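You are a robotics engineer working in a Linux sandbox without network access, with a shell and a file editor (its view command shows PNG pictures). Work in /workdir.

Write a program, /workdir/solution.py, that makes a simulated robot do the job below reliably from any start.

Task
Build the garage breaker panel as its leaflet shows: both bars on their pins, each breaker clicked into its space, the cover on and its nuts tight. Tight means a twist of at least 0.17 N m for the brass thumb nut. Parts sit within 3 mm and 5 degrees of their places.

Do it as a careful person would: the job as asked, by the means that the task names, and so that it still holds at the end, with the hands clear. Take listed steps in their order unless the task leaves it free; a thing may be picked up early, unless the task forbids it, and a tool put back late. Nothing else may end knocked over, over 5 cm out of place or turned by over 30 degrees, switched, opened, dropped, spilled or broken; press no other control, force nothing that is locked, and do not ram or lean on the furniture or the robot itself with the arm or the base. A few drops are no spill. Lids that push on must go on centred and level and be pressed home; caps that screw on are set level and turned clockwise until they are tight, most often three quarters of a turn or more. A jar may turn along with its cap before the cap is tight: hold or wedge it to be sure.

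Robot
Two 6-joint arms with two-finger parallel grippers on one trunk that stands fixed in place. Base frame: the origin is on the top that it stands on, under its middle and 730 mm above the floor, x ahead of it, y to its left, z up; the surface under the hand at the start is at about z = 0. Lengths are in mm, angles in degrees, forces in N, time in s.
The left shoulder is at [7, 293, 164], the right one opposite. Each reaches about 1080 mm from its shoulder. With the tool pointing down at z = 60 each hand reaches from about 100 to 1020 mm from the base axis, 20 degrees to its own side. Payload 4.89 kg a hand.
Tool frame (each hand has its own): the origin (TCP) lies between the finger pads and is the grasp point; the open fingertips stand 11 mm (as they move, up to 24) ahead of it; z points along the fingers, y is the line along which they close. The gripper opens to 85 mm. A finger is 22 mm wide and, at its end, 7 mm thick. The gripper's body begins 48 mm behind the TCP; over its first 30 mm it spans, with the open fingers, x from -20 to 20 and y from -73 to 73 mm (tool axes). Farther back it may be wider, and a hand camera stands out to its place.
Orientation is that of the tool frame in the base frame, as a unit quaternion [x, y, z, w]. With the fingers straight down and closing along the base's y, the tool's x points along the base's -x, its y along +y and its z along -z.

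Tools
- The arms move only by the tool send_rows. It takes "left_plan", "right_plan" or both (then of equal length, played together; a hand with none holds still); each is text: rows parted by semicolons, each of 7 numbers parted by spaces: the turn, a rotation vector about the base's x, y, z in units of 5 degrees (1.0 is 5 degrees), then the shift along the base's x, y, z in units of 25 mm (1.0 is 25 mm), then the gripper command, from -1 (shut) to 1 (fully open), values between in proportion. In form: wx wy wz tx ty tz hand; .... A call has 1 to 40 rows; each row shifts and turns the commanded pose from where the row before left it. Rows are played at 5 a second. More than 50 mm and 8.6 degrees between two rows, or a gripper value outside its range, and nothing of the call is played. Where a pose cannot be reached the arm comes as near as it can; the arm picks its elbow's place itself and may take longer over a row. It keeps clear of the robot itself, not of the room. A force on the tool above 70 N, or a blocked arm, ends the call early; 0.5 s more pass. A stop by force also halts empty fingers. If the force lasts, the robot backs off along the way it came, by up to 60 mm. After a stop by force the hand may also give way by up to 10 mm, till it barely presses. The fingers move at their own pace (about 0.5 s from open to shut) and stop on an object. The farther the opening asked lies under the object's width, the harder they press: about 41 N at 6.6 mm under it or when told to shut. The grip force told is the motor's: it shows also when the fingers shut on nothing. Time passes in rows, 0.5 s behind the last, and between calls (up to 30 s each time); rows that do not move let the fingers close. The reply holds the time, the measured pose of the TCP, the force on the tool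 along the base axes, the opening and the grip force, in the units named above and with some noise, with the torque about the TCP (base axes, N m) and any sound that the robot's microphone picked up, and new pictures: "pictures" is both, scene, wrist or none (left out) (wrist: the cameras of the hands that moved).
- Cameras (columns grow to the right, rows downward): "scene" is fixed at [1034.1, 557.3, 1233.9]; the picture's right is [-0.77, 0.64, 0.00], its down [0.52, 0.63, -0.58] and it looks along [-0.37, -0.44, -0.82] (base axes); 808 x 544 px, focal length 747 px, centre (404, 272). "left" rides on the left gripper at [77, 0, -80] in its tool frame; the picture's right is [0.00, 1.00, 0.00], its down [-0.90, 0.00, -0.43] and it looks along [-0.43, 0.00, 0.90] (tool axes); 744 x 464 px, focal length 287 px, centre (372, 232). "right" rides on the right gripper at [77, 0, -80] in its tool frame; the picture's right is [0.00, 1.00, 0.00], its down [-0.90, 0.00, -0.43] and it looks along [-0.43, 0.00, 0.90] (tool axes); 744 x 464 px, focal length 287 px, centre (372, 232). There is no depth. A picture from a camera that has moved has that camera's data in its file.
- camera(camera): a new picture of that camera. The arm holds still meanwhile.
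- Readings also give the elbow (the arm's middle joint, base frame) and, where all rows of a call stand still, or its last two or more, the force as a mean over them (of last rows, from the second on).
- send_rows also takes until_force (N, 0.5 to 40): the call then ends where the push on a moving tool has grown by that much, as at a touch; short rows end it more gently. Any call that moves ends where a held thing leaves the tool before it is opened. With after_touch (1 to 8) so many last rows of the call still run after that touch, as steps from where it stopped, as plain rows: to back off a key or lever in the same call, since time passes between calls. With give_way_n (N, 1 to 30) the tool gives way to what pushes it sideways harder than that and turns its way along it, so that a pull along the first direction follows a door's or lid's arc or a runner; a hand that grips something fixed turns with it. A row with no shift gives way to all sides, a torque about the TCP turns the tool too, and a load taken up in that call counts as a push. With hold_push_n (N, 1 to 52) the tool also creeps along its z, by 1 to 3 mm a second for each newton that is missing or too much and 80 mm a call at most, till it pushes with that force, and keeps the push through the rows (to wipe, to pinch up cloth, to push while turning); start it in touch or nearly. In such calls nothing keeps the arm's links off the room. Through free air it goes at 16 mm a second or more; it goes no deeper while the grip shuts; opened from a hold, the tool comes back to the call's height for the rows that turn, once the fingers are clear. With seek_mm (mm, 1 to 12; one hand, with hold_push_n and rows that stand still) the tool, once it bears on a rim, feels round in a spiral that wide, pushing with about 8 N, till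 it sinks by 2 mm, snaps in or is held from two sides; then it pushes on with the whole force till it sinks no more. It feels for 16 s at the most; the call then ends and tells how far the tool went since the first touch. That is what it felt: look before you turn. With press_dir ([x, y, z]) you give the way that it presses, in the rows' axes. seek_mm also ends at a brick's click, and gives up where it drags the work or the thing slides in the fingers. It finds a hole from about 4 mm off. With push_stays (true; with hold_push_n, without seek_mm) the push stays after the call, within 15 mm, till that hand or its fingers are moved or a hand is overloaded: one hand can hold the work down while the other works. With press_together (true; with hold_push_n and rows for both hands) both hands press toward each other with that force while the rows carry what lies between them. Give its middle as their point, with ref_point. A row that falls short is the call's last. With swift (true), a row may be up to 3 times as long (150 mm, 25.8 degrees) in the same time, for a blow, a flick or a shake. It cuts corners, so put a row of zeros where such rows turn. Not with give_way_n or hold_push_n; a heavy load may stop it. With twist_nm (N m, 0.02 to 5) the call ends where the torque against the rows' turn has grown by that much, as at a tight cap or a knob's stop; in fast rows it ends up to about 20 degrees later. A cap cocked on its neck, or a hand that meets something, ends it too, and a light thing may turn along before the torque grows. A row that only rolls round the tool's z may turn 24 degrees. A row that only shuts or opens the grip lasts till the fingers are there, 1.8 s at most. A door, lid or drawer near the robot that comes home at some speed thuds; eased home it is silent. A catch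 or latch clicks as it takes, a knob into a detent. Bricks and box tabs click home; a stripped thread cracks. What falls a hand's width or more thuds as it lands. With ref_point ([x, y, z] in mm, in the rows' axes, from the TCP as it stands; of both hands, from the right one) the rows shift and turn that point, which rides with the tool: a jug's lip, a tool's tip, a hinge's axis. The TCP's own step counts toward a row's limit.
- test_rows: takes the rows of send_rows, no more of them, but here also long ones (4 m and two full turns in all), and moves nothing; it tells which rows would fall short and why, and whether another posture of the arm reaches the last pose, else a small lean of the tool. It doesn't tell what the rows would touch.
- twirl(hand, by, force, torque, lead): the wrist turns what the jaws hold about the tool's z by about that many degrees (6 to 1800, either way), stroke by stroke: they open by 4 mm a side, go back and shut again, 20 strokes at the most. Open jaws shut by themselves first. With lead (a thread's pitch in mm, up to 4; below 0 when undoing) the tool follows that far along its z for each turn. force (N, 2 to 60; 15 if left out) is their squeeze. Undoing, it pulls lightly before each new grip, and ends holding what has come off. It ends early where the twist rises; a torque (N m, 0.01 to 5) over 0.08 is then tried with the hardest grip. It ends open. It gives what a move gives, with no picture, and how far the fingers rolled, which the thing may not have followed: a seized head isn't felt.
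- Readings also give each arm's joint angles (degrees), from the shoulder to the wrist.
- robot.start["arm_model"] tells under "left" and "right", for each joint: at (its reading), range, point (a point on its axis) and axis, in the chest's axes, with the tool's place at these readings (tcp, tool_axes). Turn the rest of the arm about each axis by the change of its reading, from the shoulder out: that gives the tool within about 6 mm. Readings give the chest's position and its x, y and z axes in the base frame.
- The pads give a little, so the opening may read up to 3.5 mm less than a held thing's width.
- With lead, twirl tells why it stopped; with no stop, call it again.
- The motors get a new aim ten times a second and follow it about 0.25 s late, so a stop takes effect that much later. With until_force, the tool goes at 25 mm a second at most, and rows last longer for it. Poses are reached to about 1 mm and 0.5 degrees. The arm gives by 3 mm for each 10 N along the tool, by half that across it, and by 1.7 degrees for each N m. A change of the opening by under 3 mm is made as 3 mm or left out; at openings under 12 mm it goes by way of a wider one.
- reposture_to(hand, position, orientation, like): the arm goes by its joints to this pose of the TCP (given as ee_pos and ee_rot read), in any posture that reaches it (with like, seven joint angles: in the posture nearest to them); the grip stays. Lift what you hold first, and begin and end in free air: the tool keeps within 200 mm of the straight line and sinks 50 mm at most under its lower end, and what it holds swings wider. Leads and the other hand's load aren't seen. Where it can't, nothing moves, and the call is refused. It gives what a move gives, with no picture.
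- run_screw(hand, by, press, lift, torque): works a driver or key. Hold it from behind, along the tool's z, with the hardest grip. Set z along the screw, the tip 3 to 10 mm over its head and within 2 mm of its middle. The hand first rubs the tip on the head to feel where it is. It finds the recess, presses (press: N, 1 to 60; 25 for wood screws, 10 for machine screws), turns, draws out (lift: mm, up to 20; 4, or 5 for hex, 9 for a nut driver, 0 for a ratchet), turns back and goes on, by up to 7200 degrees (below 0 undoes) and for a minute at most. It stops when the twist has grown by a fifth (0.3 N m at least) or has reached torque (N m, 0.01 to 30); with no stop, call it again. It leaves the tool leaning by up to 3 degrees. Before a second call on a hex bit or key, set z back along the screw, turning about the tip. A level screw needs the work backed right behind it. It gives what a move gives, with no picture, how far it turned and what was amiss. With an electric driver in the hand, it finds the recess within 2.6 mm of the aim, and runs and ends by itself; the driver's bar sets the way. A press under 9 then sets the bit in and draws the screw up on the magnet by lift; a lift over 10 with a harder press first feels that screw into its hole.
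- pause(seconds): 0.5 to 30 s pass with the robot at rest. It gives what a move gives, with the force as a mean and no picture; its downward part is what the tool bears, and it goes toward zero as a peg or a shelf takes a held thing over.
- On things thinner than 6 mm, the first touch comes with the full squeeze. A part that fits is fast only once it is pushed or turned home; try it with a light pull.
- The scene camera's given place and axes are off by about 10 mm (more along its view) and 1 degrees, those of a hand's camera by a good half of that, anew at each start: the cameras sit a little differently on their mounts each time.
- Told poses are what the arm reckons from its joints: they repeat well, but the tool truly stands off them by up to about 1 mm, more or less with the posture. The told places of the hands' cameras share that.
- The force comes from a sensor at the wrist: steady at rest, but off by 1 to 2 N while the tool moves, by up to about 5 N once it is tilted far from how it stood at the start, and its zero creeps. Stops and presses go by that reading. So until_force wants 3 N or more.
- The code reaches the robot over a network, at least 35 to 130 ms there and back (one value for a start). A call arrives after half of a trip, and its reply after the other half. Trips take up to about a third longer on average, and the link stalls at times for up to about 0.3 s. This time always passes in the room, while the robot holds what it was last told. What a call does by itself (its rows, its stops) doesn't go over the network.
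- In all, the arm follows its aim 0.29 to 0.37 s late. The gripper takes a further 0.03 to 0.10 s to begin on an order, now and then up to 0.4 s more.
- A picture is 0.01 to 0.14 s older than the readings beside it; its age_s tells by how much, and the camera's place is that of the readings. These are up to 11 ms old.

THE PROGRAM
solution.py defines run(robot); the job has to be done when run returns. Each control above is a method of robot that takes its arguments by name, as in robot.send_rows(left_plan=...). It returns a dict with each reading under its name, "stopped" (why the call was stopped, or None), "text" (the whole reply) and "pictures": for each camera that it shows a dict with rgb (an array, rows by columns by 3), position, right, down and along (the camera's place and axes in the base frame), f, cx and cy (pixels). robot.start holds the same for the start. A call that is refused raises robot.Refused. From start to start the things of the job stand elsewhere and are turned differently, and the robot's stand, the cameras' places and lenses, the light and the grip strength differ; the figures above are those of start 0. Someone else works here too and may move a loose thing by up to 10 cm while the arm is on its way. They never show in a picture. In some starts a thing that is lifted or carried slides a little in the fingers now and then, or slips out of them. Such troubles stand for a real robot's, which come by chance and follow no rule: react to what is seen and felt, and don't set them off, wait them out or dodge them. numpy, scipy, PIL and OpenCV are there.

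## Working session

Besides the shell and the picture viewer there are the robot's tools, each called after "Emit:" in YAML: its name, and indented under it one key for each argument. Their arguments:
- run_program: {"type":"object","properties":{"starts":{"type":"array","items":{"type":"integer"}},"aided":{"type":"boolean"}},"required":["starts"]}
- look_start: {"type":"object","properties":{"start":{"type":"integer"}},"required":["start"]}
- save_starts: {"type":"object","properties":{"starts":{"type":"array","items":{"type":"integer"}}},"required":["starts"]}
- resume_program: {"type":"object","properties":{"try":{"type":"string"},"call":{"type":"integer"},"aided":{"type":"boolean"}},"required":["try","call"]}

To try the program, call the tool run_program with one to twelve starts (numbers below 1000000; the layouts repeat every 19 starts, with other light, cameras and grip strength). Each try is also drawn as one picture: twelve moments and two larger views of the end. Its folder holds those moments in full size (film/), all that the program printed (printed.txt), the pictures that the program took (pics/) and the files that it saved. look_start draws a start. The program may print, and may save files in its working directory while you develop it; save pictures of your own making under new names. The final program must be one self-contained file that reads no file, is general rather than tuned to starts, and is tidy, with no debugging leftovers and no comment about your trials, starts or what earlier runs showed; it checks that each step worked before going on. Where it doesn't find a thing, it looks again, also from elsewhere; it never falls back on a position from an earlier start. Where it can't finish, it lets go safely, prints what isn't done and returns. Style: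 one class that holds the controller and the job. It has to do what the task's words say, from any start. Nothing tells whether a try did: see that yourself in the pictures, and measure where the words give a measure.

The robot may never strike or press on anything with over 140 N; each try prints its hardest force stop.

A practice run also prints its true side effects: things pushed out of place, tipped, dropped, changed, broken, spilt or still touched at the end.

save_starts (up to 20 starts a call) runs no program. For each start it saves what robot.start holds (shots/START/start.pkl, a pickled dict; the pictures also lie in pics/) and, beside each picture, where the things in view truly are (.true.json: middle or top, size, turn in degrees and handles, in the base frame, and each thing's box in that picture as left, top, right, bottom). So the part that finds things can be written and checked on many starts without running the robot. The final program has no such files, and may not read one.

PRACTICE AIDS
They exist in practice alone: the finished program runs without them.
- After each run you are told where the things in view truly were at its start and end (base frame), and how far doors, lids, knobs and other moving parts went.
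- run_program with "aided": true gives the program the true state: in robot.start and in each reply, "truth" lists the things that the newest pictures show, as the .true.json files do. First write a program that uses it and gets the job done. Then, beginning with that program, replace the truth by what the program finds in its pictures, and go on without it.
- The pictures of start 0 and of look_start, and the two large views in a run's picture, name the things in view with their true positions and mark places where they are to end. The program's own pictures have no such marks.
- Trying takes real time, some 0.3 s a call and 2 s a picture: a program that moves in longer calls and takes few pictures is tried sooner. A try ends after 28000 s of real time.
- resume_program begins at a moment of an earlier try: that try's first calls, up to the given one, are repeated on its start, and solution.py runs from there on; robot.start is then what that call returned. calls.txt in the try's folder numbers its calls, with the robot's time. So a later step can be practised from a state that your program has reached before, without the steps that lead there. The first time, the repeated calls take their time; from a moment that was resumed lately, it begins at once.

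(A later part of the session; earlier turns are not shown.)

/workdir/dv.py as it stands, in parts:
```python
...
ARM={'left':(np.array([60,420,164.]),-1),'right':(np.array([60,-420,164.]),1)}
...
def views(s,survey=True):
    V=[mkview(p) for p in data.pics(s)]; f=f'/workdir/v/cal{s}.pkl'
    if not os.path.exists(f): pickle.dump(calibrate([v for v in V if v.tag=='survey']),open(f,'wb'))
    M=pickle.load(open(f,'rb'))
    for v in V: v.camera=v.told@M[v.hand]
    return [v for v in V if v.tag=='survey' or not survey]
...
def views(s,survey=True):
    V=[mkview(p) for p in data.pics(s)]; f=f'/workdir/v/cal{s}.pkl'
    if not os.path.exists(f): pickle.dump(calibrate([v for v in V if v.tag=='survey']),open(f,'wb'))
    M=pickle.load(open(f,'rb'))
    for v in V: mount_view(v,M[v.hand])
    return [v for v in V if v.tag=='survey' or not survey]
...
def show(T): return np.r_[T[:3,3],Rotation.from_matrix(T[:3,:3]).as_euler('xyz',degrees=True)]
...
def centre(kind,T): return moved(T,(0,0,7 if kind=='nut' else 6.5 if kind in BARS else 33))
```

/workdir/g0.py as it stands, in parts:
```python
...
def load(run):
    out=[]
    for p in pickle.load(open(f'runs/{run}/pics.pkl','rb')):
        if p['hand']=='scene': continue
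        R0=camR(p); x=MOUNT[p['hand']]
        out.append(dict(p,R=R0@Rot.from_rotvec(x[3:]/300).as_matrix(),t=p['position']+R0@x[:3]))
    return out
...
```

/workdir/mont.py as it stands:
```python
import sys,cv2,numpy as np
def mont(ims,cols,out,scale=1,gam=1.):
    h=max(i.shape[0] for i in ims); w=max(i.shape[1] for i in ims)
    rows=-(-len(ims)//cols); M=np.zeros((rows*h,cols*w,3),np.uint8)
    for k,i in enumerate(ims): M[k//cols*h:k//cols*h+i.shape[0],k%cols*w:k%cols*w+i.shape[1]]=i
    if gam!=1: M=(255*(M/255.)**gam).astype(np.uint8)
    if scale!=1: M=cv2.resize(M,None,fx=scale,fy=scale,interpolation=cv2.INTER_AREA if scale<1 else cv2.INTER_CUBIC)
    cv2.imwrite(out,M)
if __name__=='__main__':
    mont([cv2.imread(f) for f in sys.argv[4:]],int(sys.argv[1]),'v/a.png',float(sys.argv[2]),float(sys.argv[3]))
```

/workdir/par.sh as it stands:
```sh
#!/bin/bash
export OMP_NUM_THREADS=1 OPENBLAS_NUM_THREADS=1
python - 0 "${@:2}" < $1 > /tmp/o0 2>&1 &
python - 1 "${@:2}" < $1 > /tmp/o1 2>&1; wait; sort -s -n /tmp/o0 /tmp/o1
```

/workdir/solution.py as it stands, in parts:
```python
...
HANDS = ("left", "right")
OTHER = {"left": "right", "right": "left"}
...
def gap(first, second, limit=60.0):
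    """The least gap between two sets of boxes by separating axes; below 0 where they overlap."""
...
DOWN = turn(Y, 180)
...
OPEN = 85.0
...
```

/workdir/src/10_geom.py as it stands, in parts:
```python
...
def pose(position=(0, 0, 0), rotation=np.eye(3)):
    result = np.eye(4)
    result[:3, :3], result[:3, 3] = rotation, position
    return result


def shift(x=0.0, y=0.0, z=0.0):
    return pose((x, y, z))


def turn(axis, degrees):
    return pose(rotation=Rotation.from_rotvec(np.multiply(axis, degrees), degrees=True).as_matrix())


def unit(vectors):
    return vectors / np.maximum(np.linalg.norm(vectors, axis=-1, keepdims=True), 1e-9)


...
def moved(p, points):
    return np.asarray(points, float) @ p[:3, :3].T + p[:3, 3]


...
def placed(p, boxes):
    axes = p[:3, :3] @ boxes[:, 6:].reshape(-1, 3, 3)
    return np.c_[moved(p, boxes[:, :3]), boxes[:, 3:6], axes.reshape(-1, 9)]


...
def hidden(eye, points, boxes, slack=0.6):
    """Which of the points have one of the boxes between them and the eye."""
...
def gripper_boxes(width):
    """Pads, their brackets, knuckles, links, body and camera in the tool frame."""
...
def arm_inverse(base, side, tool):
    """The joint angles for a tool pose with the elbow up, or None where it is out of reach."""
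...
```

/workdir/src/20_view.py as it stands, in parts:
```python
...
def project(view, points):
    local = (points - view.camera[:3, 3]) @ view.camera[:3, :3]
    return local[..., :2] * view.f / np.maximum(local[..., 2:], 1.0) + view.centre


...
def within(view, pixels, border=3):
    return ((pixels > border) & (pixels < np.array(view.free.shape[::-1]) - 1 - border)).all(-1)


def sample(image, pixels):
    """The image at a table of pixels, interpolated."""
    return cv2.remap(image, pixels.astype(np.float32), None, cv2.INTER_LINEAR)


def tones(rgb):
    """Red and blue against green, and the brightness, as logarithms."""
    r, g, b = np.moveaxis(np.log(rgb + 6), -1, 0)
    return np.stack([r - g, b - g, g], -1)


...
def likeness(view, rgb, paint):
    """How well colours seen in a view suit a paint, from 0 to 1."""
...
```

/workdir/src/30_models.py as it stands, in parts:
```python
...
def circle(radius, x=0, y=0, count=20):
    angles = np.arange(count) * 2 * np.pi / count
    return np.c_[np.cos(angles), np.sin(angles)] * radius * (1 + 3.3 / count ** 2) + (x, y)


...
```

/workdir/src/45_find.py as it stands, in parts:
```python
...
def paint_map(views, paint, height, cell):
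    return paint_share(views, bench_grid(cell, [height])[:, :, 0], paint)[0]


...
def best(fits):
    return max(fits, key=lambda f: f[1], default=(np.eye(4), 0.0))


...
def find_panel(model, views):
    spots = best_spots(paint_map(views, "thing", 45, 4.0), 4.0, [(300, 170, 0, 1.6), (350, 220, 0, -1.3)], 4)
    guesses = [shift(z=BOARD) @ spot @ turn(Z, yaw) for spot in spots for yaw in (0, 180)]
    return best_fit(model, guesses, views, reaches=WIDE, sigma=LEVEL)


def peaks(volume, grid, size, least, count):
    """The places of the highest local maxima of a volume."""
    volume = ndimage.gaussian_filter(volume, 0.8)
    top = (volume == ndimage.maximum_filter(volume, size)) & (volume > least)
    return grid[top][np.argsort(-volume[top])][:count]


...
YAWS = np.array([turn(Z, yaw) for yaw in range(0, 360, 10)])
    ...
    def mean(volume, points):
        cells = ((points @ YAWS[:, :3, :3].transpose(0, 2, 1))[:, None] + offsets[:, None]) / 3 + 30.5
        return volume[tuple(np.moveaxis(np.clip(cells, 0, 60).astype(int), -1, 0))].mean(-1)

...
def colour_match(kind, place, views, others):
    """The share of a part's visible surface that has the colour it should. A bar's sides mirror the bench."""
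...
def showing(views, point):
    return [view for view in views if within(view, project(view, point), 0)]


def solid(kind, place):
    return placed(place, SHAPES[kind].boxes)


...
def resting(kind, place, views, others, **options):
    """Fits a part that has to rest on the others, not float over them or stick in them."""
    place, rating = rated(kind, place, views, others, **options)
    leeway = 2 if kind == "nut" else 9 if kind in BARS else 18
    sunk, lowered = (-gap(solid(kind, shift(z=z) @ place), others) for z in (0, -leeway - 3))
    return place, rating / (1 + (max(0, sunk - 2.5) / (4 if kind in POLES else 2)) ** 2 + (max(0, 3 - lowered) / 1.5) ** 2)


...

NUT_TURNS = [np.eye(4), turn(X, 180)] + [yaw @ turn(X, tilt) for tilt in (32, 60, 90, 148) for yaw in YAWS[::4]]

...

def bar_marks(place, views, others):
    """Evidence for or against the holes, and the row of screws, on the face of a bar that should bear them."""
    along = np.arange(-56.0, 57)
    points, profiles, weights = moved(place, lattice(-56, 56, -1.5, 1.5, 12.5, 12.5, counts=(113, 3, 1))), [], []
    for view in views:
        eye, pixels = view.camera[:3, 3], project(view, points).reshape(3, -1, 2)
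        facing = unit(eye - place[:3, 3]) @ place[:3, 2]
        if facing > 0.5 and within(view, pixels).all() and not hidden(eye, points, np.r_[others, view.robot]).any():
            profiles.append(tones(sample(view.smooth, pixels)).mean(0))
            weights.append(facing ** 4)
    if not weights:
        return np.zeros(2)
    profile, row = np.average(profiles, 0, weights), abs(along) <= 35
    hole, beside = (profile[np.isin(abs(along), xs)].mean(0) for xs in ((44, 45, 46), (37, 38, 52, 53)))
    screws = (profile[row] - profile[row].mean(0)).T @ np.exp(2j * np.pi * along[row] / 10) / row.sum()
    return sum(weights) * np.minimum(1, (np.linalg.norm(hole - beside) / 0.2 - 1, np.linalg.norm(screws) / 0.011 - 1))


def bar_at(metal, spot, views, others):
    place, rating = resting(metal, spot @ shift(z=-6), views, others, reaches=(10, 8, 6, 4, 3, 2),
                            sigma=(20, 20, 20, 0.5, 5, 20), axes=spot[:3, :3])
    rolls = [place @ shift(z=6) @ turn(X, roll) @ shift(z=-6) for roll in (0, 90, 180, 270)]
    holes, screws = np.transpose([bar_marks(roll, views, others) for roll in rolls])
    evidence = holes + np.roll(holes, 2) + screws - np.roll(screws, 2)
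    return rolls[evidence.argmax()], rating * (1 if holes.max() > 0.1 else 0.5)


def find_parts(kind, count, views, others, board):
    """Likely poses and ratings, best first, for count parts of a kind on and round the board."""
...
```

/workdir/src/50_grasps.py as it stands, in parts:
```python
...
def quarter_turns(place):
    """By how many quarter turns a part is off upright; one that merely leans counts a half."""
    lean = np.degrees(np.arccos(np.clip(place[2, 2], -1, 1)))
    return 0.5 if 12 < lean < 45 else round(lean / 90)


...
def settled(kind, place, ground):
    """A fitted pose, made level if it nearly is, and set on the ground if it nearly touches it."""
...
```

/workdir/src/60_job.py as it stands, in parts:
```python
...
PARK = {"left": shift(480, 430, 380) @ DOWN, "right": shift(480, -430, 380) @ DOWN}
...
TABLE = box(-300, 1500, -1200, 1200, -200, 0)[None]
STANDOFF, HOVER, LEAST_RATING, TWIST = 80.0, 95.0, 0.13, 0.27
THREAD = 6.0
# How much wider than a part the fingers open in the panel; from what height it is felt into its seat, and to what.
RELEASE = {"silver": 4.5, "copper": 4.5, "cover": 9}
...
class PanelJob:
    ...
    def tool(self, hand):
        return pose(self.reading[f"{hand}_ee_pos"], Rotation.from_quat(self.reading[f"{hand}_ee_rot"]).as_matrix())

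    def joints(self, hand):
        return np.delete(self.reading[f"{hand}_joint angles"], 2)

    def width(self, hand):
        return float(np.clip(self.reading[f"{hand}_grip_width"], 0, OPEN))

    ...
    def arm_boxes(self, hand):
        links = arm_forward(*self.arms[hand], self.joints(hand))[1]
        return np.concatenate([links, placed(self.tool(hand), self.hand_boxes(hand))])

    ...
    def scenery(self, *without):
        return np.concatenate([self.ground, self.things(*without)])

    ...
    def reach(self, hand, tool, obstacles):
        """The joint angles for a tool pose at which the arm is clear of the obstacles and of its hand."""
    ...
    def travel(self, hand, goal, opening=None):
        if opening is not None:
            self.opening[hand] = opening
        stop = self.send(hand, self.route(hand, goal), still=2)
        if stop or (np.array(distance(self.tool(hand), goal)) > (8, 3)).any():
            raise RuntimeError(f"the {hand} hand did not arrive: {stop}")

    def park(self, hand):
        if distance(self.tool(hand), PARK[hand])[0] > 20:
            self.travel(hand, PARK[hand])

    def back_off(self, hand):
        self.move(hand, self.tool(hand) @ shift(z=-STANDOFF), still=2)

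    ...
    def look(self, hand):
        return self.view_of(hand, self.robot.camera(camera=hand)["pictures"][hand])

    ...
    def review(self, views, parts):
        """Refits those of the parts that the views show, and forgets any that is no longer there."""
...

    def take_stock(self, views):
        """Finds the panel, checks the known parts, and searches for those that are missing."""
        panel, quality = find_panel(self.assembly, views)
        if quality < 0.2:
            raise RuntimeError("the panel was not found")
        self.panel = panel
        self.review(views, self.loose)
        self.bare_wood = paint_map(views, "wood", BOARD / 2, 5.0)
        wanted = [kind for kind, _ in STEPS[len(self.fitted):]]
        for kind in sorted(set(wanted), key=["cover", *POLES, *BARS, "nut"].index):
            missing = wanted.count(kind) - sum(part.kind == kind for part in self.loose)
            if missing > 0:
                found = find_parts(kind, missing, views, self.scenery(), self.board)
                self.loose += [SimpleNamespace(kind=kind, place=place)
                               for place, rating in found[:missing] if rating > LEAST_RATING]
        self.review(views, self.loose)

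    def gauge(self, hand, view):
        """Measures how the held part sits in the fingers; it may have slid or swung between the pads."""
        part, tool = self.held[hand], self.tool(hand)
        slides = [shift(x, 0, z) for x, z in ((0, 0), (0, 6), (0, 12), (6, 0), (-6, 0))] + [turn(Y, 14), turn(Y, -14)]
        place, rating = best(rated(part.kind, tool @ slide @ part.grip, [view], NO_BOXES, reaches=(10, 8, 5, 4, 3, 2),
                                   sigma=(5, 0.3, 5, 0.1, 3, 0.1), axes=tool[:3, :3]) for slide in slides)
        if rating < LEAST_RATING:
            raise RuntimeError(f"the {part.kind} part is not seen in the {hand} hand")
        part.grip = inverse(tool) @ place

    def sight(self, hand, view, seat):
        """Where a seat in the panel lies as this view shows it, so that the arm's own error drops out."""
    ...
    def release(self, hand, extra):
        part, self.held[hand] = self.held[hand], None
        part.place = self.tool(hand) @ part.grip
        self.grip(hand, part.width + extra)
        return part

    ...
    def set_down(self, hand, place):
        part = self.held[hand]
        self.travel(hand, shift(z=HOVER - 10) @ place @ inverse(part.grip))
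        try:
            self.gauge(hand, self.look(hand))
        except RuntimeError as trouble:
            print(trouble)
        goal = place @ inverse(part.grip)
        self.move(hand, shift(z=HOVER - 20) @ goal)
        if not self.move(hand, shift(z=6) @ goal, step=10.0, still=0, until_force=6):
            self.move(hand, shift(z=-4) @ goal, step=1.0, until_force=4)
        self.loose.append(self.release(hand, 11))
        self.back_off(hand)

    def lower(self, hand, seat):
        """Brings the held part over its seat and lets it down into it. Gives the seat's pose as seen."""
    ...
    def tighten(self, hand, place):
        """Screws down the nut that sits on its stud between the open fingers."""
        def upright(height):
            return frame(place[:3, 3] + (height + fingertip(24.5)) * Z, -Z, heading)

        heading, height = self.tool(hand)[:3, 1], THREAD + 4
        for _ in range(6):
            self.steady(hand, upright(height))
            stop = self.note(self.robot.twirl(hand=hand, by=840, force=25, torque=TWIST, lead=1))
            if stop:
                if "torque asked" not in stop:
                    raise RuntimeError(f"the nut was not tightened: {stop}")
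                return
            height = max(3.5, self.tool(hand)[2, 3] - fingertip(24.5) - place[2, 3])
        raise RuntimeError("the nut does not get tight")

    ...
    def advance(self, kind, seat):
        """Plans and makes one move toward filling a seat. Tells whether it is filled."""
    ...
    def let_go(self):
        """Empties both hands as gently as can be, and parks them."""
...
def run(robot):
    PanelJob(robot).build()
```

View /workdir/v/a.png

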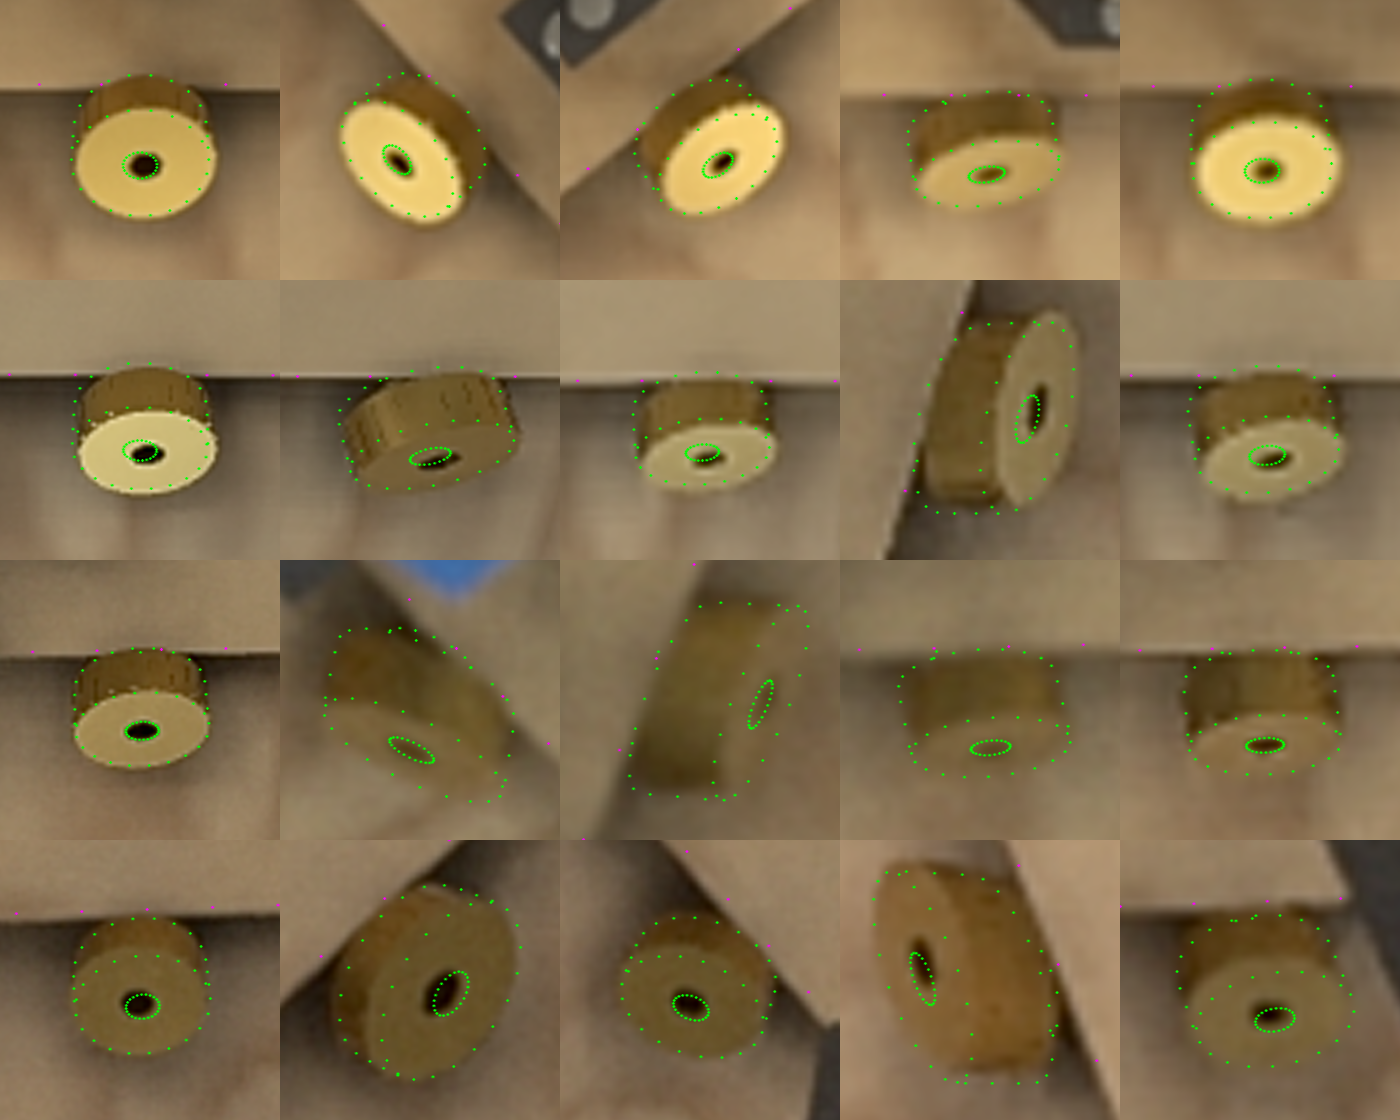

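```bash
cd /workdir; python - <<'E'
f='src/45_find.py'; s=open(f).read()
a=s.index('NUT_TURNS ='); b=s.index('def bar_marks(')
s=s[:a]+'''NUT_TURNS = [np.eye(4), turn(X, 180)] + [yaw @ turn(X, tilt) for tilt in (34, 60, 90, 146) for yaw in YAWS[::4]]


def facing_views(place, points, views, others, least):
    """The views that show all these points of a face that looks along the pose's z: weight and pixels of each."""
    for view in views:
        eye, pixels = view.camera[:3, 3], project(view, points)
        facing = unit(eye - points.mean(0)) @ place[:3, 2]
        if facing > least and within(view, pixels).all() and not hidden(eye, points, np.r_[others, view.robot]).any():
            yield facing ** 4, tones(sample(view.smooth, pixels[None])[0])


def nut_hole(place, views, others):
    """From 0 to 1, how clearly a nut's hole shows where this pose has it; a half if it is out of sight."""
    spots, weights, values = np.c_[np.r_[[(0, 0)], circle(5.3, count=8)], np.zeros(9)], [0.05], [0.5]
    for face in (place @ shift(z=14), place @ turn(X, 180)):
        for weight, tone in facing_views(face, moved(face, spots), views, others, 0.35):
            weights.append(weight)
            values.append(np.clip((np.median(tone[1:, 2]) - tone[0, 2]) / 0.5, 0, 1))
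    return np.average(values, weights=weights)


def nut_at(seed, views, others):
    def clear(place, rating):
        return place, rating * (0.3 + 0.9 * nut_hole(place, views, others))

    level = (20, 20, 20, 0.2, 0.2, 20)
    rough = [clear(*fit(SHAPES["nut"], pose(seed) @ rest @ shift(z=-9), views[::-2], others, (5, 4, 3), level))
             for rest in NUT_TURNS]
    return best(clear(*resting("nut", place, views, others, reaches=(3, 3, 2, 2), sigma=level))
                for place, _ in rough[:2] + sorted(rough[2:], key=lambda f: -f[1])[:6])


'''+s[b:]
a=s.index('def bar_marks('); b=s.index('def bar_at(')
s=s[:a]+'''def bar_marks(place, views, others):
    """Evidence for or against the holes, and the row of screws, on the face of a bar that should bear them."""
    along = np.arange(-56.0, 57)
    seen = list(facing_views(place, moved(place, np.c_[along, 0 * along, 0 * along + 12.5]), views, others, 0.5))
    if not seen:
        return np.zeros(2)
    weights, profiles = zip(*seen)
    profile, row = np.average(profiles, 0, weights), abs(along) <= 35
    hole, beside = (profile[np.isin(abs(along), xs)].mean(0) for xs in ((44, 45, 46), (37, 38, 52, 53)))
    screws = (profile[row] - profile[row].mean(0)).T @ np.exp(2j * np.pi * along[row] / 10) / row.sum()
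    return sum(weights) * np.minimum(1, (np.linalg.norm(hole - beside) / 0.2 - 1, np.linalg.norm(screws) / 0.011 - 1))


'''+s[b:]
s=s.replace('weight and pixels of each','weight and tones of each')
open(f,'w').write(s)
E
time ./par.sh <(cat detect_test.txt) >/dev/null 2>&1; cp detect_test.txt /tmp/p.py; time ./par.sh /tmp/p.py
```

```text
0 27 17 maxerr 1.6 cov 0.65 |0.65; whi 0.58 |0.01; gre 0.49; blu 0.38; red 0.45 |0.00; yel 0.43; sil 0.39 |0.03; cop 0.31 |0.04; nut 0.42 |0.02 [0, 0, 0, 0, 0, 0]
1 27 17 maxerr 1.7 cov 0.61 |0.61; whi 0.51 |0.01; gre 0.46; blu 0.47 |0.00; red 0.46 |0.00; yel 0.37 |0.00; sil 0.36 |0.03; cop 0.30 |0.04; nut 0.28 |0.02 [0, 0, 0, 0, 0, 0.5]
2 31 16 maxerr 2.1 cov 0.57 |0.57; whi 0.54 |0.06; gre 0.40; blu 0.40 |0.00; red 0.34; yel 0.31 |0.00; sil 0.32 |0.07; cop 0.24 |0.03; nut 0.04 |0.03 [0, 0, 0, 0, 0]
3 29 17 maxerr 1.3 cov 0.67 |0.67; whi 0.48 |0.04; gre 0.49; blu 0.56; red 0.46; yel 0.44 |0.00; sil 0.43 |0.08; cop 0.34 |0.05; nut 0.47 |0.05 [0, 0, 0, 0, 0, 0]
4 28 17 maxerr 1.8 cov 0.66 |0.66; whi 0.54 |0.01; gre 0.45; blu 0.40 |0.02; red 0.49; yel 0.43; sil 0.35 |0.11; cop 0.32 |0.04; nut 0.45 |0.02 [0, 0, 0, 0, 0, 0]
5 30 17 maxerr 2.1 cov 0.66 |0.66; whi 0.56 |0.01; gre 0.38; blu 0.34 |0.00; red 0.38; yel 0.38 |0.00; sil 0.34 |0.06; cop 0.25 |0.02; nut 0.15 |0.04 [0, 0, 0, 0, 0, 0.5]
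6 27 17 maxerr 1.3 cov 0.69 |0.69; whi 0.60 |0.01; gre 0.54; blu 0.57 |0.00; red 0.45; yel 0.41 |0.00; sil 0.42 |0.13; cop 0.32 |0.01; nut 0.43 |0.04 [0, 0, 0, 0, 0, 2]
7 26 16 maxerr 396.6 cov 0.57 |0.57; whi 0.48 |0.06; gre 0.48; blu 0.40 |0.06; red 0.37 |0.00; yel 0.37; sil 0.32 |0.02; cop 0.32 |0.01; nut 0.11 |0.00 [0, 0, 0, 0, 1]
8 26 17 maxerr 1.2 cov 0.59 |0.59; whi 0.39 |0.00; gre 0.41; blu 0.48; red 0.34 |0.00; yel 0.35 |0.00; sil 0.41 |0.05; cop 0.30 |0.01; nut 0.32 |0.01 [0, 0, 0, 0, 0, 0.5]
9 27 17 maxerr 2.1 cov 0.61 |0.61; whi 0.27 |0.01; gre 0.42; blu 0.39; red 0.24; yel 0.32 |0.00; sil 0.25 |0.04; cop 0.19 |0.01; nut 0.41 |0.03 [0, 0, 0, 0, 0, 0]
10 26 17 maxerr 2.3 cov 0.52 |0.52; whi 0.37 |0.01; gre 0.43 |0.00; blu 0.48; red 0.43; yel 0.41; sil 0.28 |0.10; cop 0.27 |0.02; nut 0.39 |0.02 [0, 0, 0, 0, 0, 0]
11 26 17 maxerr 1.9 cov 0.67 |0.67; whi 0.56 |0.01; gre 0.56; blu 0.55; red 0.52; yel 0.55 |0.00; sil 0.45 |0.07; cop 0.41 |0.02; nut 0.23 |0.04 [0, 0, 0, 0, 0, 1]
12 26 17 maxerr 1.8 cov 0.68 |0.68; whi 0.63 |0.01; gre 0.52; blu 0.51 |0.02; red 0.52; yel 0.53; sil 0.43 |0.04; cop 0.32 |0.07; nut 0.19 |0.04 [0, 0, 0, 0, 0, 0.5]
13 28 17 maxerr 1.5 cov 0.55 |0.55; whi 0.60 |0.00; gre 0.55; blu 0.49; red 0.48 |0.00; yel 0.46 |0.00; sil 0.36 |0.05; cop 0.34 |0.04; nut 0.44 |0.10 [0, 0, 0, 0, 0, 0]
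14 28 17 maxerr 1.1 cov 0.69 |0.69; whi 0.58 |0.02; gre 0.49; blu 0.56; red 0.42; yel 0.45; sil 0.42 |0.06; cop 0.34 |0.04; nut 0.50 |0.05 [0, 0, 0, 0, 0, 0]
15 26 17 maxerr 1.6 cov 0.66 |0.66; whi 0.45 |0.03; gre 0.38; blu 0.43; red 0.34 |0.00; yel 0.30 |0.00; sil 0.39 |0.07; cop 0.31 |0.03; nut 0.22 |0.05 [0, 0, 0, 0, 0, 1]
16 25 17 maxerr 1.6 cov 0.62 |0.62; whi 0.57 |0.04; gre 0.51; blu 0.39 |0.04; red 0.53 |0.00; yel 0.45; sil 0.52 |0.07; cop 0.33 |0.01; nut 0.43 |0.03 [0, 0, 0, 0, 0, 0]
17 26 17 maxerr 1.7 cov 0.68 |0.68; whi 0.54 |0.01; gre 0.48; blu 0.43 |0.00; red 0.44 |0.00; yel 0.43; sil 0.29 |0.12; cop 0.33 |0.07; nut 0.45 |0.01 [0, 0, 0, 0, 0, 0]
18 24 17 maxerr 1.9 cov 0.55 |0.55; whi 0.45 |0.01; gre 0.45; blu 0.46 |0.00; red 0.30; yel 0.43 |0.00; sil 0.31 |0.04; cop 0.28 |0.04; nut 0.17 |0.03 [0, 0, 0, 0, 2, 1]
real	3m57.985s
user	3m59.040s
sys	0m3.897s

real	4m29.273s
user	8m29.347s
sys	0m5.562s
```

```bash
cd /workdir; python - <<'E'
f='src/60_job.py'; s=open(f).read()
a=s.index('    def take_stock('); b=s.index('    def gauge(')
s=s[:a]+'''    def close_looks(self, point):
        """Pictures of a point from close above it, from up to three sides."""
        views, things = [], self.things()
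        for hand, yaw in itertools.product(sorted(HANDS, key=lambda h: self.arms[h][1] * point[1]), (-70, 70, 0, 160)):
            goal = shift(*point[:2], 135) @ turn(Z, yaw) @ DOWN
            clear = gap(placed(goal, gripper_boxes(OPEN)), things) > 20
            if len(views) < 3 and clear and self.reach(hand, goal, things) is not None:
                self.park(OTHER[hand])
                self.travel(hand, goal, OPEN)
                views.append(self.look(hand))
        return views

    def inspect(self, kind, point):
        """Looks closely for a part of this kind round a point, and adds it to the known ones."""
        views = self.close_looks(point)
        if len(views) > 1:
            place, rating = best(find_parts(kind, 1, views, self.scenery(), self.board))
            if rating > LEAST_RATING:
                self.loose.append(SimpleNamespace(kind=kind, place=settled(kind, place, self.ground)))

    def missing(self, kind):
        return sum(k == kind for k, _ in STEPS[len(self.fitted):]) - sum(part.kind == kind for part in self.loose)

    def take_stock(self, views):
        """Finds the panel, checks the known parts, and searches for those that are missing."""
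        panel, quality = find_panel(self.assembly, views)
        if quality < 0.2:
            raise RuntimeError("the panel was not found")
        self.panel = panel
        self.review(views, self.loose)
        self.bare_wood, doubtful = paint_map(views, "wood", BOARD / 2, 5.0), []
        for kind in ("cover", *POLES, *BARS, "nut"):
            count = self.missing(kind)
            found = find_parts(kind, count, views, self.scenery(), self.board)[:count + 2] if count else []
            for place, rating in found:
                if rating > SURE_RATING and self.missing(kind):
                    self.loose.append(SimpleNamespace(kind=kind, place=place))
                elif rating > 0.02:
                    doubtful.append((kind, solid(kind, place)[0, :3]))
        self.review(views, self.loose)
        for kind, point in doubtful:
            if self.missing(kind):
                self.inspect(kind, point)

'''+s[b:]
s=s.replace("STANDOFF, HOVER, LEAST_RATING, TWIST = 80.0, 95.0, 0.13, 0.27\nTHREAD = 6.0\n","STANDOFF, HOVER, THREAD, TWIST = 80.0, 95.0, 6.0, 0.27\nLEAST_RATING, SURE_RATING = 0.13, 0.22\n")
s=s.replace('''        self.loose.append(self.release(hand, 11))
        self.back_off(hand)
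''','''        self.release(hand, 11)
        self.back_off(hand)
        self.inspect(part.kind, part.place[:3, 3])
''')
open(f,'w').write(s)
E
cat > /tmp/t.py <<'E'
from dv import *
# complete the offline scenes by hand with the two weak nuts
for s,c in ((2,(766.5,204.5,9)),(7,(714,-264,9))):
    J=pickle.load(open(f'v/job{s}.pkl','rb')); c=np.array(c,float); V=views(s,False)
    things=np.concatenate([J['ground'][:2],placed(J['panel'],SHAPES['panel'].boxes)]+[solid(p.kind,p.place) for p in J['loose']])
    V=sorted([v for v in showing(V,c) if not hidden(v.camera[:3,3],c[None],v.robot)[0]],key=lambda v:np.linalg.norm(v.camera[:3,3]-c))[:3]
    F=find_parts('nut',1,V,things,J['board']); print([(centre('nut',T),round(q,2),quarter_turns(T)) for T,q in F])
    if len(J['loose'])<17:
        J['loose'].append(SimpleNamespace(kind='nut',place=F[0][0])); pickle.dump(J,open(f'v/job{s}.pkl','wb'))
E
python - < /tmp/t.py
```

```text
[(array([766.85, 203.86,   8.71]), np.float64(0.37), 0.5), (array([754.21,   8.12,  39.28]), np.float64(0.09), 1), (array([756.23,  90.46,  34.44]), np.float64(0.07), 2), (array([701.9 ,  94.7 ,  30.23]), np.float64(0.03), 2)]
[(array([ 709.68, -261.53,   11.98]), np.float64(0.09), 1), (array([ 664.54, -396.8 ,   45.64]), np.float64(0.02), 1), (array([ 635.58, -390.83,   64.1 ]), np.float64(0.01), 0), (array([565.73, -18.49,  48.65]), np.float64(0.01), 1), (array([ 651.13, -367.49,  102.54]), np.float64(0.0), 0.5)]
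```

```bash
cd /workdir; cat > /tmp/t.py <<'E'
from dv import *
import dv
s,c=7,(714,-264,9)
J=pickle.load(open(f'v/job{s}.pkl','rb')); J['loose']=J['loose'][:16]; c=np.array(c,float); V=views(s,False)
things=np.concatenate([J['ground'][:2],placed(J['panel'],SHAPES['panel'].boxes)]+[solid(p.kind,p.place) for p in J['loose']])
V=sorted([v for v in showing(V,c) if not hidden(v.camera[:3,3],c[None],v.robot)[0]],key=lambda v:np.linalg.norm(v.camera[:3,3]-c))[:3]
n0=dv.nut_at
def spy(seed,views,others):
    r=n0(seed,views,others); print(seed,centre('nut',r[0]),r[1]); return r
dv.nut_at=spy
F=find_parts('nut',1,V,things,J['board'])
T0=pose(c)@turn(Z,90)@turn(X,34)@shift(z=-7)
T,q=fit(SHAPES['nut'],T0,V,things,(4,3,2,2),(20,20,20,.2,.2,20)); print(centre('nut',T),q,colour_match('nut',T,V,things),nut_hole(T,V,things),resting('nut',T,V,things)[1])
for v in V:
    p=project(v,moved(T,[(7,0,14),(0,12,9)])); px=sample(v.smooth,p[None])[0]; print(px,tones(px)-v.wood,likeness(v,px,'brass'),v.wood)
E
python - < /tmp/t.py
```

```text
[ 712. -268.    6.] [ 709.68 -261.53   11.98] 0.09033180153058203
[ 668. -400.   46.] [ 664.54 -396.8    45.64] 0.01851178210744866
[ 652. -368.  106.] [ 651.13 -367.49  102.54] 0.0002921404511676205
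[ 636. -392.   61.] [ 635.58 -390.83   64.1 ] 0.012514340225354277
[568. -28.  56.] [565.73 -18.49  48.65] 0.012210276539695895
[ 714.34 -263.21    8.95] 0.4581460667191141 0.8435801449029342 0.9669997522268984 0.38782768420427693
[[199.07 159.76  72.09]
 [ 83.21  51.45  10.58]] [[-0.01 -0.36  0.21]
 [ 0.22 -0.85 -0.85]] [0.99 1.  ] [ 0.22 -0.4   4.9 ]
[[236.38 194.75  96.24]
 [ 80.95  50.18   9.64]] [[-0.04 -0.27  0.39]
 [ 0.21 -0.87 -0.88]] [0.82 1.  ] [ 0.23 -0.41  4.91]
[[247.25 201.57  99.12]
 [ 84.56  55.5   14.7 ]] [[-0.03 -0.28  0.35]
 [ 0.16 -0.69 -0.87]] [0.91 1.  ] [ 0.22 -0.4   4.99]
```

```bash
cd /workdir; sed -i 's/volume = ndimage.gaussian_filter(volume, 0.8)/volume = ndimage.gaussian_filter(volume, (1.3, 1.3, 0.8))/; s/views\[::-2\], others, (5, 4, 3), level))/views[::-1 - len(views) \/\/ 6], others, (8, 6, 4, 3), level))/' src/45_find.py; python - <<'E'
f='/workdir/src/45_find.py'; s=open(f).read()
s=s.replace('''    level = (20, 20, 20, 0.2, 0.2, 20)
    rough = [clear(*fit(SHAPES["nut"], pose(seed) @ rest @ shift(z=-9), views[::-1 - len(views) // 6], others, (8, 6, 4, 3), level))
''','''    level, nearest = (20, 20, 20, 0.2, 0.2, 20), sorted(views, key=lambda v: np.linalg.norm(v.camera[:3, 3] - seed))[:5]
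    rough = [clear(*fit(SHAPES["nut"], pose(seed) @ rest @ shift(z=-9), nearest, others, (8, 6, 4, 3), level))
''')
open(f,'w').write(s)
E
python - < /tmp/t.py | head -3; ./par.sh /tmp/p.py 1 2 5 7 8 9 11 12 15 18
```

```text
[ 712. -264.   21.] [ 714.35 -263.23    8.89] 0.453742296198302
[ 668. -400.   46.] [ 664.26 -396.92   43.74] 0.04225599213930537
[ 652. -368.  106.] [ 651.13 -376.84   90.99] 0.04293292424695583
Traceback (most recent call last):
  File "<stdin>", line 18, in <module>
  File "/workdir/src/60_job.py", line 229, in get_bearings
    self.take_stock(views)
    ~~~~~~~~~~~~~~~^^^^^^^
  File "/workdir/src/60_job.py", line 290, in take_stock
    self.inspect(kind, point)
    ~~~~~~~~~~~~^^^^^^^^^^^^^
  File "/workdir/src/60_job.py", line 262, in inspect
    views = self.close_looks(point)
  File "/workdir/src/60_job.py", line 256, in close_looks
    self.travel(hand, goal, OPEN)
    ~~~~~~~~~~~^^^^^^^^^^^^^^^^^^
  File "/workdir/src/60_job.py", line 173, in travel
    stop = self.send(hand, self.route(hand, goal), still=2)
  File "/workdir/src/60_job.py", line 99, in send
    stop = self.note(self.robot.send_rows(**{f"{hand}_plan": ";".join(rows[first:first + 40])}, **options))
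                     ^^^^^^^^^^^^^^^^^^^^
AttributeError: 'R' object has no attribute 'send_rows'
Traceback (most recent call last):
  File "<stdin>", line 18, in <module>
  File "/workdir/src/60_job.py", line 229, in get_bearings
    self.take_stock(views)
    ~~~~~~~~~~~~~~~^^^^^^^
  File "/workdir/src/60_job.py", line 290, in take_stock
    self.inspect(kind, point)
    ~~~~~~~~~~~~^^^^^^^^^^^^^
  File "/workdir/src/60_job.py", line 262, in inspect
    views = self.close_looks(point)
  File "/workdir/src/60_job.py", line 256, in close_looks
    self.travel(hand, goal, OPEN)
    ~~~~~~~~~~~^^^^^^^^^^^^^^^^^^
  File "/workdir/src/60_job.py", line 173, in travel
    stop = self.send(hand, self.route(hand, goal), still=2)
  File "/workdir/src/60_job.py", line 99, in send
    stop = self.note(self.robot.send_rows(**{f"{hand}_plan": ";".join(rows[first:first + 40])}, **options))
                     ^^^^^^^^^^^^^^^^^^^^
AttributeError: 'R' object has no attribute 'send_rows'
1 25 17 maxerr 1.7 cov 0.61 |0.61; whi 0.51 |0.01; gre 0.46; blu 0.47 |0.00; red 0.46 |0.00; yel 0.37 |0.00; sil 0.36 |0.03; cop 0.30 |0.04; nut 0.28 |0.04 [0, 0, 0, 0, 0, 0.5]
2 27 16 maxerr 2.1 cov 0.57 |0.57; whi 0.54 |0.05; gre 0.40; blu 0.40 |0.00; red 0.34; yel 0.31 |0.00; sil 0.32 |0.07; cop 0.24 |0.03; nut 0.06 |0.02 [0, 0, 0, 0, 0]
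```

```bash
cd /workdir; sed -i 's/^    M=pickle.load(open(f.v\/cal{s}.pkl.,.rb.)); dv.calibrate.*/&\n    VA=views(s,False); J.close_looks=lambda c:(log.append("INSPECT"),sorted([v for v in showing(VA,c) if not hidden(v.camera[:3,3],c[None],v.robot)[0]],key=lambda v:np.linalg.norm(v.camera[:3,3]-c))[:3])[1]/' detect_test.txt; cp detect_test.txt /tmp/p.py; ./par.sh /tmp/p.py 2 5 7 8 9 11 12 15 18
cat > fake.py <<'E'
"""Kinematic stand-in for the robot, to try the planner offline."""
from dv import *
import dv,copy,traceback
class Fake:
    class Refused(Exception): pass
    def __init__(s,n):
        s.start=pickle.load(open(f'/workdir/shots/{n}/start.pkl','rb')); s.r={k:v for k,v in s.start.items() if k!='pictures'}; s.rows=0; s.calls=0; s.expect={}; s.job=None; s.worst={}
        s.r.update(text='',stopped=None)
    def put(s,h,T):
        q=arm_inverse(*ARM[h],T)
        if q is None: print('   !! unreachable row',h,show(T),[f.name for f in traceback.extract_stack()[-6:-2]]); return
        s.r[h+'_ee_pos']=T[:3,3]; s.r[h+'_ee_rot']=Rotation.from_matrix(T[:3,:3]).as_quat(); s.r[h+'_joint angles']=np.insert(q,2,0)
    def send_rows(s,**k):
        s.calls+=1; s.r=dict(s.r); J=s.job; J.reading=s.r
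        for h in HANDS:
            if h+'_plan' not in k: continue
            for row in k[h+'_plan'].split(';'):
                a=np.array(row.split(),float); T=J.tool(h); s.rows+=1
                assert np.linalg.norm(a[:3])*5<=8.6 and np.linalg.norm(a[3:6])*25<=50,row
                s.put(h,pose(T[:3,3]+a[3:6]*25,turn(a[:3],5)[:3,:3]@T[:3,:3]))
                w=(a[6]+1)/2*85; s.r[h+'_grip_width']=max(w,s.expect.get(h,0))
                if J.board is not None and abs(a[:6]).max()>.5:
                    B=J.arm_boxes(h); O=J.arm_boxes(OTHER[h])
                    who=[f.name for f in traceback.extract_stack() if f.filename.endswith('60_job.py')]
                    for name,g in (('links',gap(B[:6],J.things(),20)),('hand',gap(B[6:],J.things(),20)),('other',gap(B[:18],O[:18],20))):
                        key=(name,who[-3] if who[-2] in('move','travel') else who[-2])
                        s.worst[key]=min(s.worst.get(key,20),round(g,1))
        return s.r
    def twirl(s,**k): s.calls+=1; return dict(s.r,stopped='torque asked')
class Off(PanelJob):
    def look(s,h): s.pics+=1
    def review(s,*a): pass
    def gauge(s,*a): pass
    def sight(s,h,v,seat): return s.panel@seat
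    def click(s,h): return True
    def take(s,h,part,place,g): s.robot.expect[h]=g.width; super().take(h,part,place,g)
    def set_down(s,h,place): s.aim=place; super().set_down(h,place)
    def inspect(s,kind,point): s.close_looks(point); s.loose.append(SimpleNamespace(kind=kind,place=s.aim))
    def survey(s,*a): raise SystemExit('survey')
    def plan(s,kind,seat):
        t=time.time(); p=super().plan(kind,seat); tilt=np.degrees(np.arccos(-(p.part.place@p.grasp.tool)[2,2]))
        s.log.append('%s%s:%s%s t%.0f c%.0f %.0fs'%(kind[:3],'' if p.part.kind==kind else '>'+p.part.kind[:3],p.hand[0],'H' if p.final else 'A' if p.spot is not None else '',tilt,p.cost,time.time()-t)); return p
def offline(n):
    r=Fake(n); J=Off(r); r.job=J; J.reading=r.r; J.pics=0; J.log=[]
    vars(J).update(pickle.load(open(f'/workdir/v/job{n}.pkl','rb')))
    for h in HANDS: r.put(h,PARK[h])
    dv.rated=lambda k,p,*a,**o:(p,1); dv.right_way_round=lambda k,p,*a:p
    return J
def play(n):
    J=offline(n); t=time.time()
    try:
        for kind,seat in STEPS:
            for _ in range(12):
                if J.advance(kind,seat): break
            else: raise RuntimeError('loop')
        J.let_go(); res='OK'
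    except RuntimeError as e: res='FAIL '+str(e)
    print(n,res,'%.0fs rows %d calls %d pics %d'%(time.time()-t,J.robot.rows,J.robot.calls,J.pics),'; '.join(J.log),{k:v for k,v in J.robot.worst.items() if v<3},flush=True)
    return J
E
cat > /tmp/t.py <<'E'
from fake import *
import cProfile,pstats
cProfile.run('play(0)','/tmp/prof'); pstats.Stats('/tmp/prof').sort_stats('cumtime').print_stats(22)
E
timeout 250 python - < /tmp/t.py | cut -c1-900
```

```text
2 30 17 maxerr 2.1 cov 0.57 |0.57; whi 0.54 |0.05; gre 0.40; blu 0.40 |0.00; red 0.34; yel 0.31 |0.00; sil 0.32 |0.07; cop 0.24 |0.03; nut 0.06 |0.02; INSPECT; nut 0.36 |0.05 [0, 0, 0, 0, 0, 0.5]
5 31 17 maxerr 2.1 cov 0.66 |0.66; whi 0.56 |0.01; gre 0.38; blu 0.35 |0.00; red 0.38; yel 0.38 |0.00; sil 0.34 |0.06; cop 0.25 |0.02; nut 0.11 |0.01; INSPECT; nut 0.18 |0.06 [0, 0, 0, 0, 0, 0.5]
7 28 17 maxerr 1.1 cov 0.57 |0.57; whi 0.48 |0.06; gre 0.48; blu 0.40; red 0.37 |0.00; yel 0.37; sil 0.32 |0.02; cop 0.32 |0.01; nut 0.13 |0.00; INSPECT; nut 0.29 |0.02; INSPECT; nut 0.45 |0.04 [0, 0, 0, 0, 1, 0.5]
8 28 17 maxerr 1.2 cov 0.59 |0.59; whi 0.39 |0.01; gre 0.41; blu 0.48; red 0.34 |0.00; yel 0.35 |0.00; sil 0.41 |0.05; cop 0.30 |0.01; nut 0.32 |0.01 [0, 0, 0, 0, 0, 0.5]
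9 28 17 maxerr 376.5 cov 0.61 |0.61; whi 0.27 |0.02; gre 0.42; blu 0.39; red 0.24; yel 0.32; sil 0.25 |0.04; cop 0.19 |0.01; nut 0.41 |0.01; INSPECT; cop 0.24 |0.22 [0, 0, 0, 0, 0, 0]
11 30 17 maxerr 1.9 cov 0.67 |0.67; whi 0.56 |0.02; gre 0.56; blu 0.55; red 0.52; yel 0.55 |0.00; sil 0.45 |0.07; cop 0.41 |0.02; nut 0.23 |0.05 [0, 0, 0, 0, 0, 1]
12 29 17 maxerr 5.0 cov 0.68 |0.68; whi 0.63 |0.02; gre 0.52; blu 0.51; red 0.52; yel 0.53; sil 0.43 |0.04; cop 0.32 |0.07; nut 0.13 |0.04; INSPECT; nut 0.15 |0.05 [0, 0, 0, 0, 0, 1]
15 31 17 maxerr 1.6 cov 0.66 |0.66; whi 0.45 |0.02; gre 0.38; blu 0.43; red 0.34; yel 0.30 |0.00; sil 0.39 |0.07; cop 0.31 |0.03; nut 0.22 |0.01; INSPECT; nut 0.19 |0.12 [0, 0, 0, 0, 0, 1]
18 33 17 maxerr 1.9 cov 0.55 |0.55; whi 0.45 |0.01; gre 0.45; blu 0.46; red 0.30; yel 0.43; sil 0.31 |0.04; cop 0.28 |0.04; nut 0.14 |0.04; INSPECT; nut 0.28 |0.26 [0, 0, 0, 2, 0, 0.5]
0 OK 43s rows 2211 calls 285 pics 72 sil:r t0 c1 0s; cop:r t0 c1 0s; whi:rH t0 c1 4s; blu:r t0 c1 0s; red:rH t0 c1 3s; blu:rH t0 c1 4s; yel:rH t0 c1 3s; gre:rH t0 c1 4s; red:rH t0 c1 0s; blu:rH t16 c2 1s; red:rH t0 c2 0s; blu:rA t14 c3 1s; blu:r t0 c1 0s; cov:l tnan c1 0s; nut:l t0 c1 1s; nut:l tnan c1 1s; nut:l tnan c1 0s; nut:l t0 c1 0s {}
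Fri Jan  1 20:32:08 2027    /tmp/prof

         51391967 function calls (51391957 primitive calls) in 43.353 seconds

   Ordered by: cumulative time
   List reduced from 328 to 22 due to restriction <22>

   ncalls  tottime  percall  cumtime  percall filename:lineno(function)
        1    0.000    0.000   43.353   43.353 {built-in method builtins.exec}
        1    0.000    0.000   43.353   43.353 <string>:1(<module>)
        1    0.000    0.000   43.353   43.353 /workdir/fake.py:49(play)
       18    0.001    0.000   43.229    2.402 /workdir/src/60_job.py:617(advance)
       18    0.001    0.000   21.658    1.203 /workdir/fake.py:40(plan)
       18    0.001    0.000   21.657    1.203 /workdir/src/60_job.py:454(plan)
       73    0.004    0.000   19.527    0.267 /workdir/src/60_job.py:170(travel)
       15    0.000    0.000   19.007    1.267 /workdir/src/60_job.py:459(<lambda>)
       15    0.001    0.000   19.007    1.267 /workdir/src/60_job.py:416(handed_over)
    16239    0.701    0.000   16.742    0.001 /workdir/src/10_geom.py:156(arm_forward)
    84536    4.275    0.000   16.437    0.000 /workdir/src/10_geom.py:91(gap)
        5    0.034    0.007   15.591    3.118 /workdir/src/50_grasps.py:123(passing_grasps)
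       73    0.040    0.001   13.997    0.192 /workdir/src/60_job.py:142(route)
    97434    0.475    0.000   13.069    0.000 /workdir/src/10_geom.py:80(beam)
    97462    0.390    0.000   10.303    0.000 /workdir/src/10_geom.py:39(frame)
        5    0.639    0.128    7.784    1.557 /workdir/src/50_grasps.py:66(all_grasps)
    25600    0.015    0.000    7.782    0.000 {built-in method builtins.any}
    61386    0.018    0.000    7.758    0.000 /workdir/src/50_grasps.py:126(<genexpr>)
    37282    0.119    0.000    7.749    0.000 /workdir/src/50_grasps.py:99(can_pass)
       17    0.001    0.000    7.411    0.436 /workdir/src/60_job.py:551(lower)

/workdir/fake.py:41: RuntimeWarning: invalid value encountered in arccos
  t=time.time(); p=super().plan(kind,seat); tilt=np.degrees(np.arccos(-(p.part.place@p.grasp.tool)[2,2]))
```

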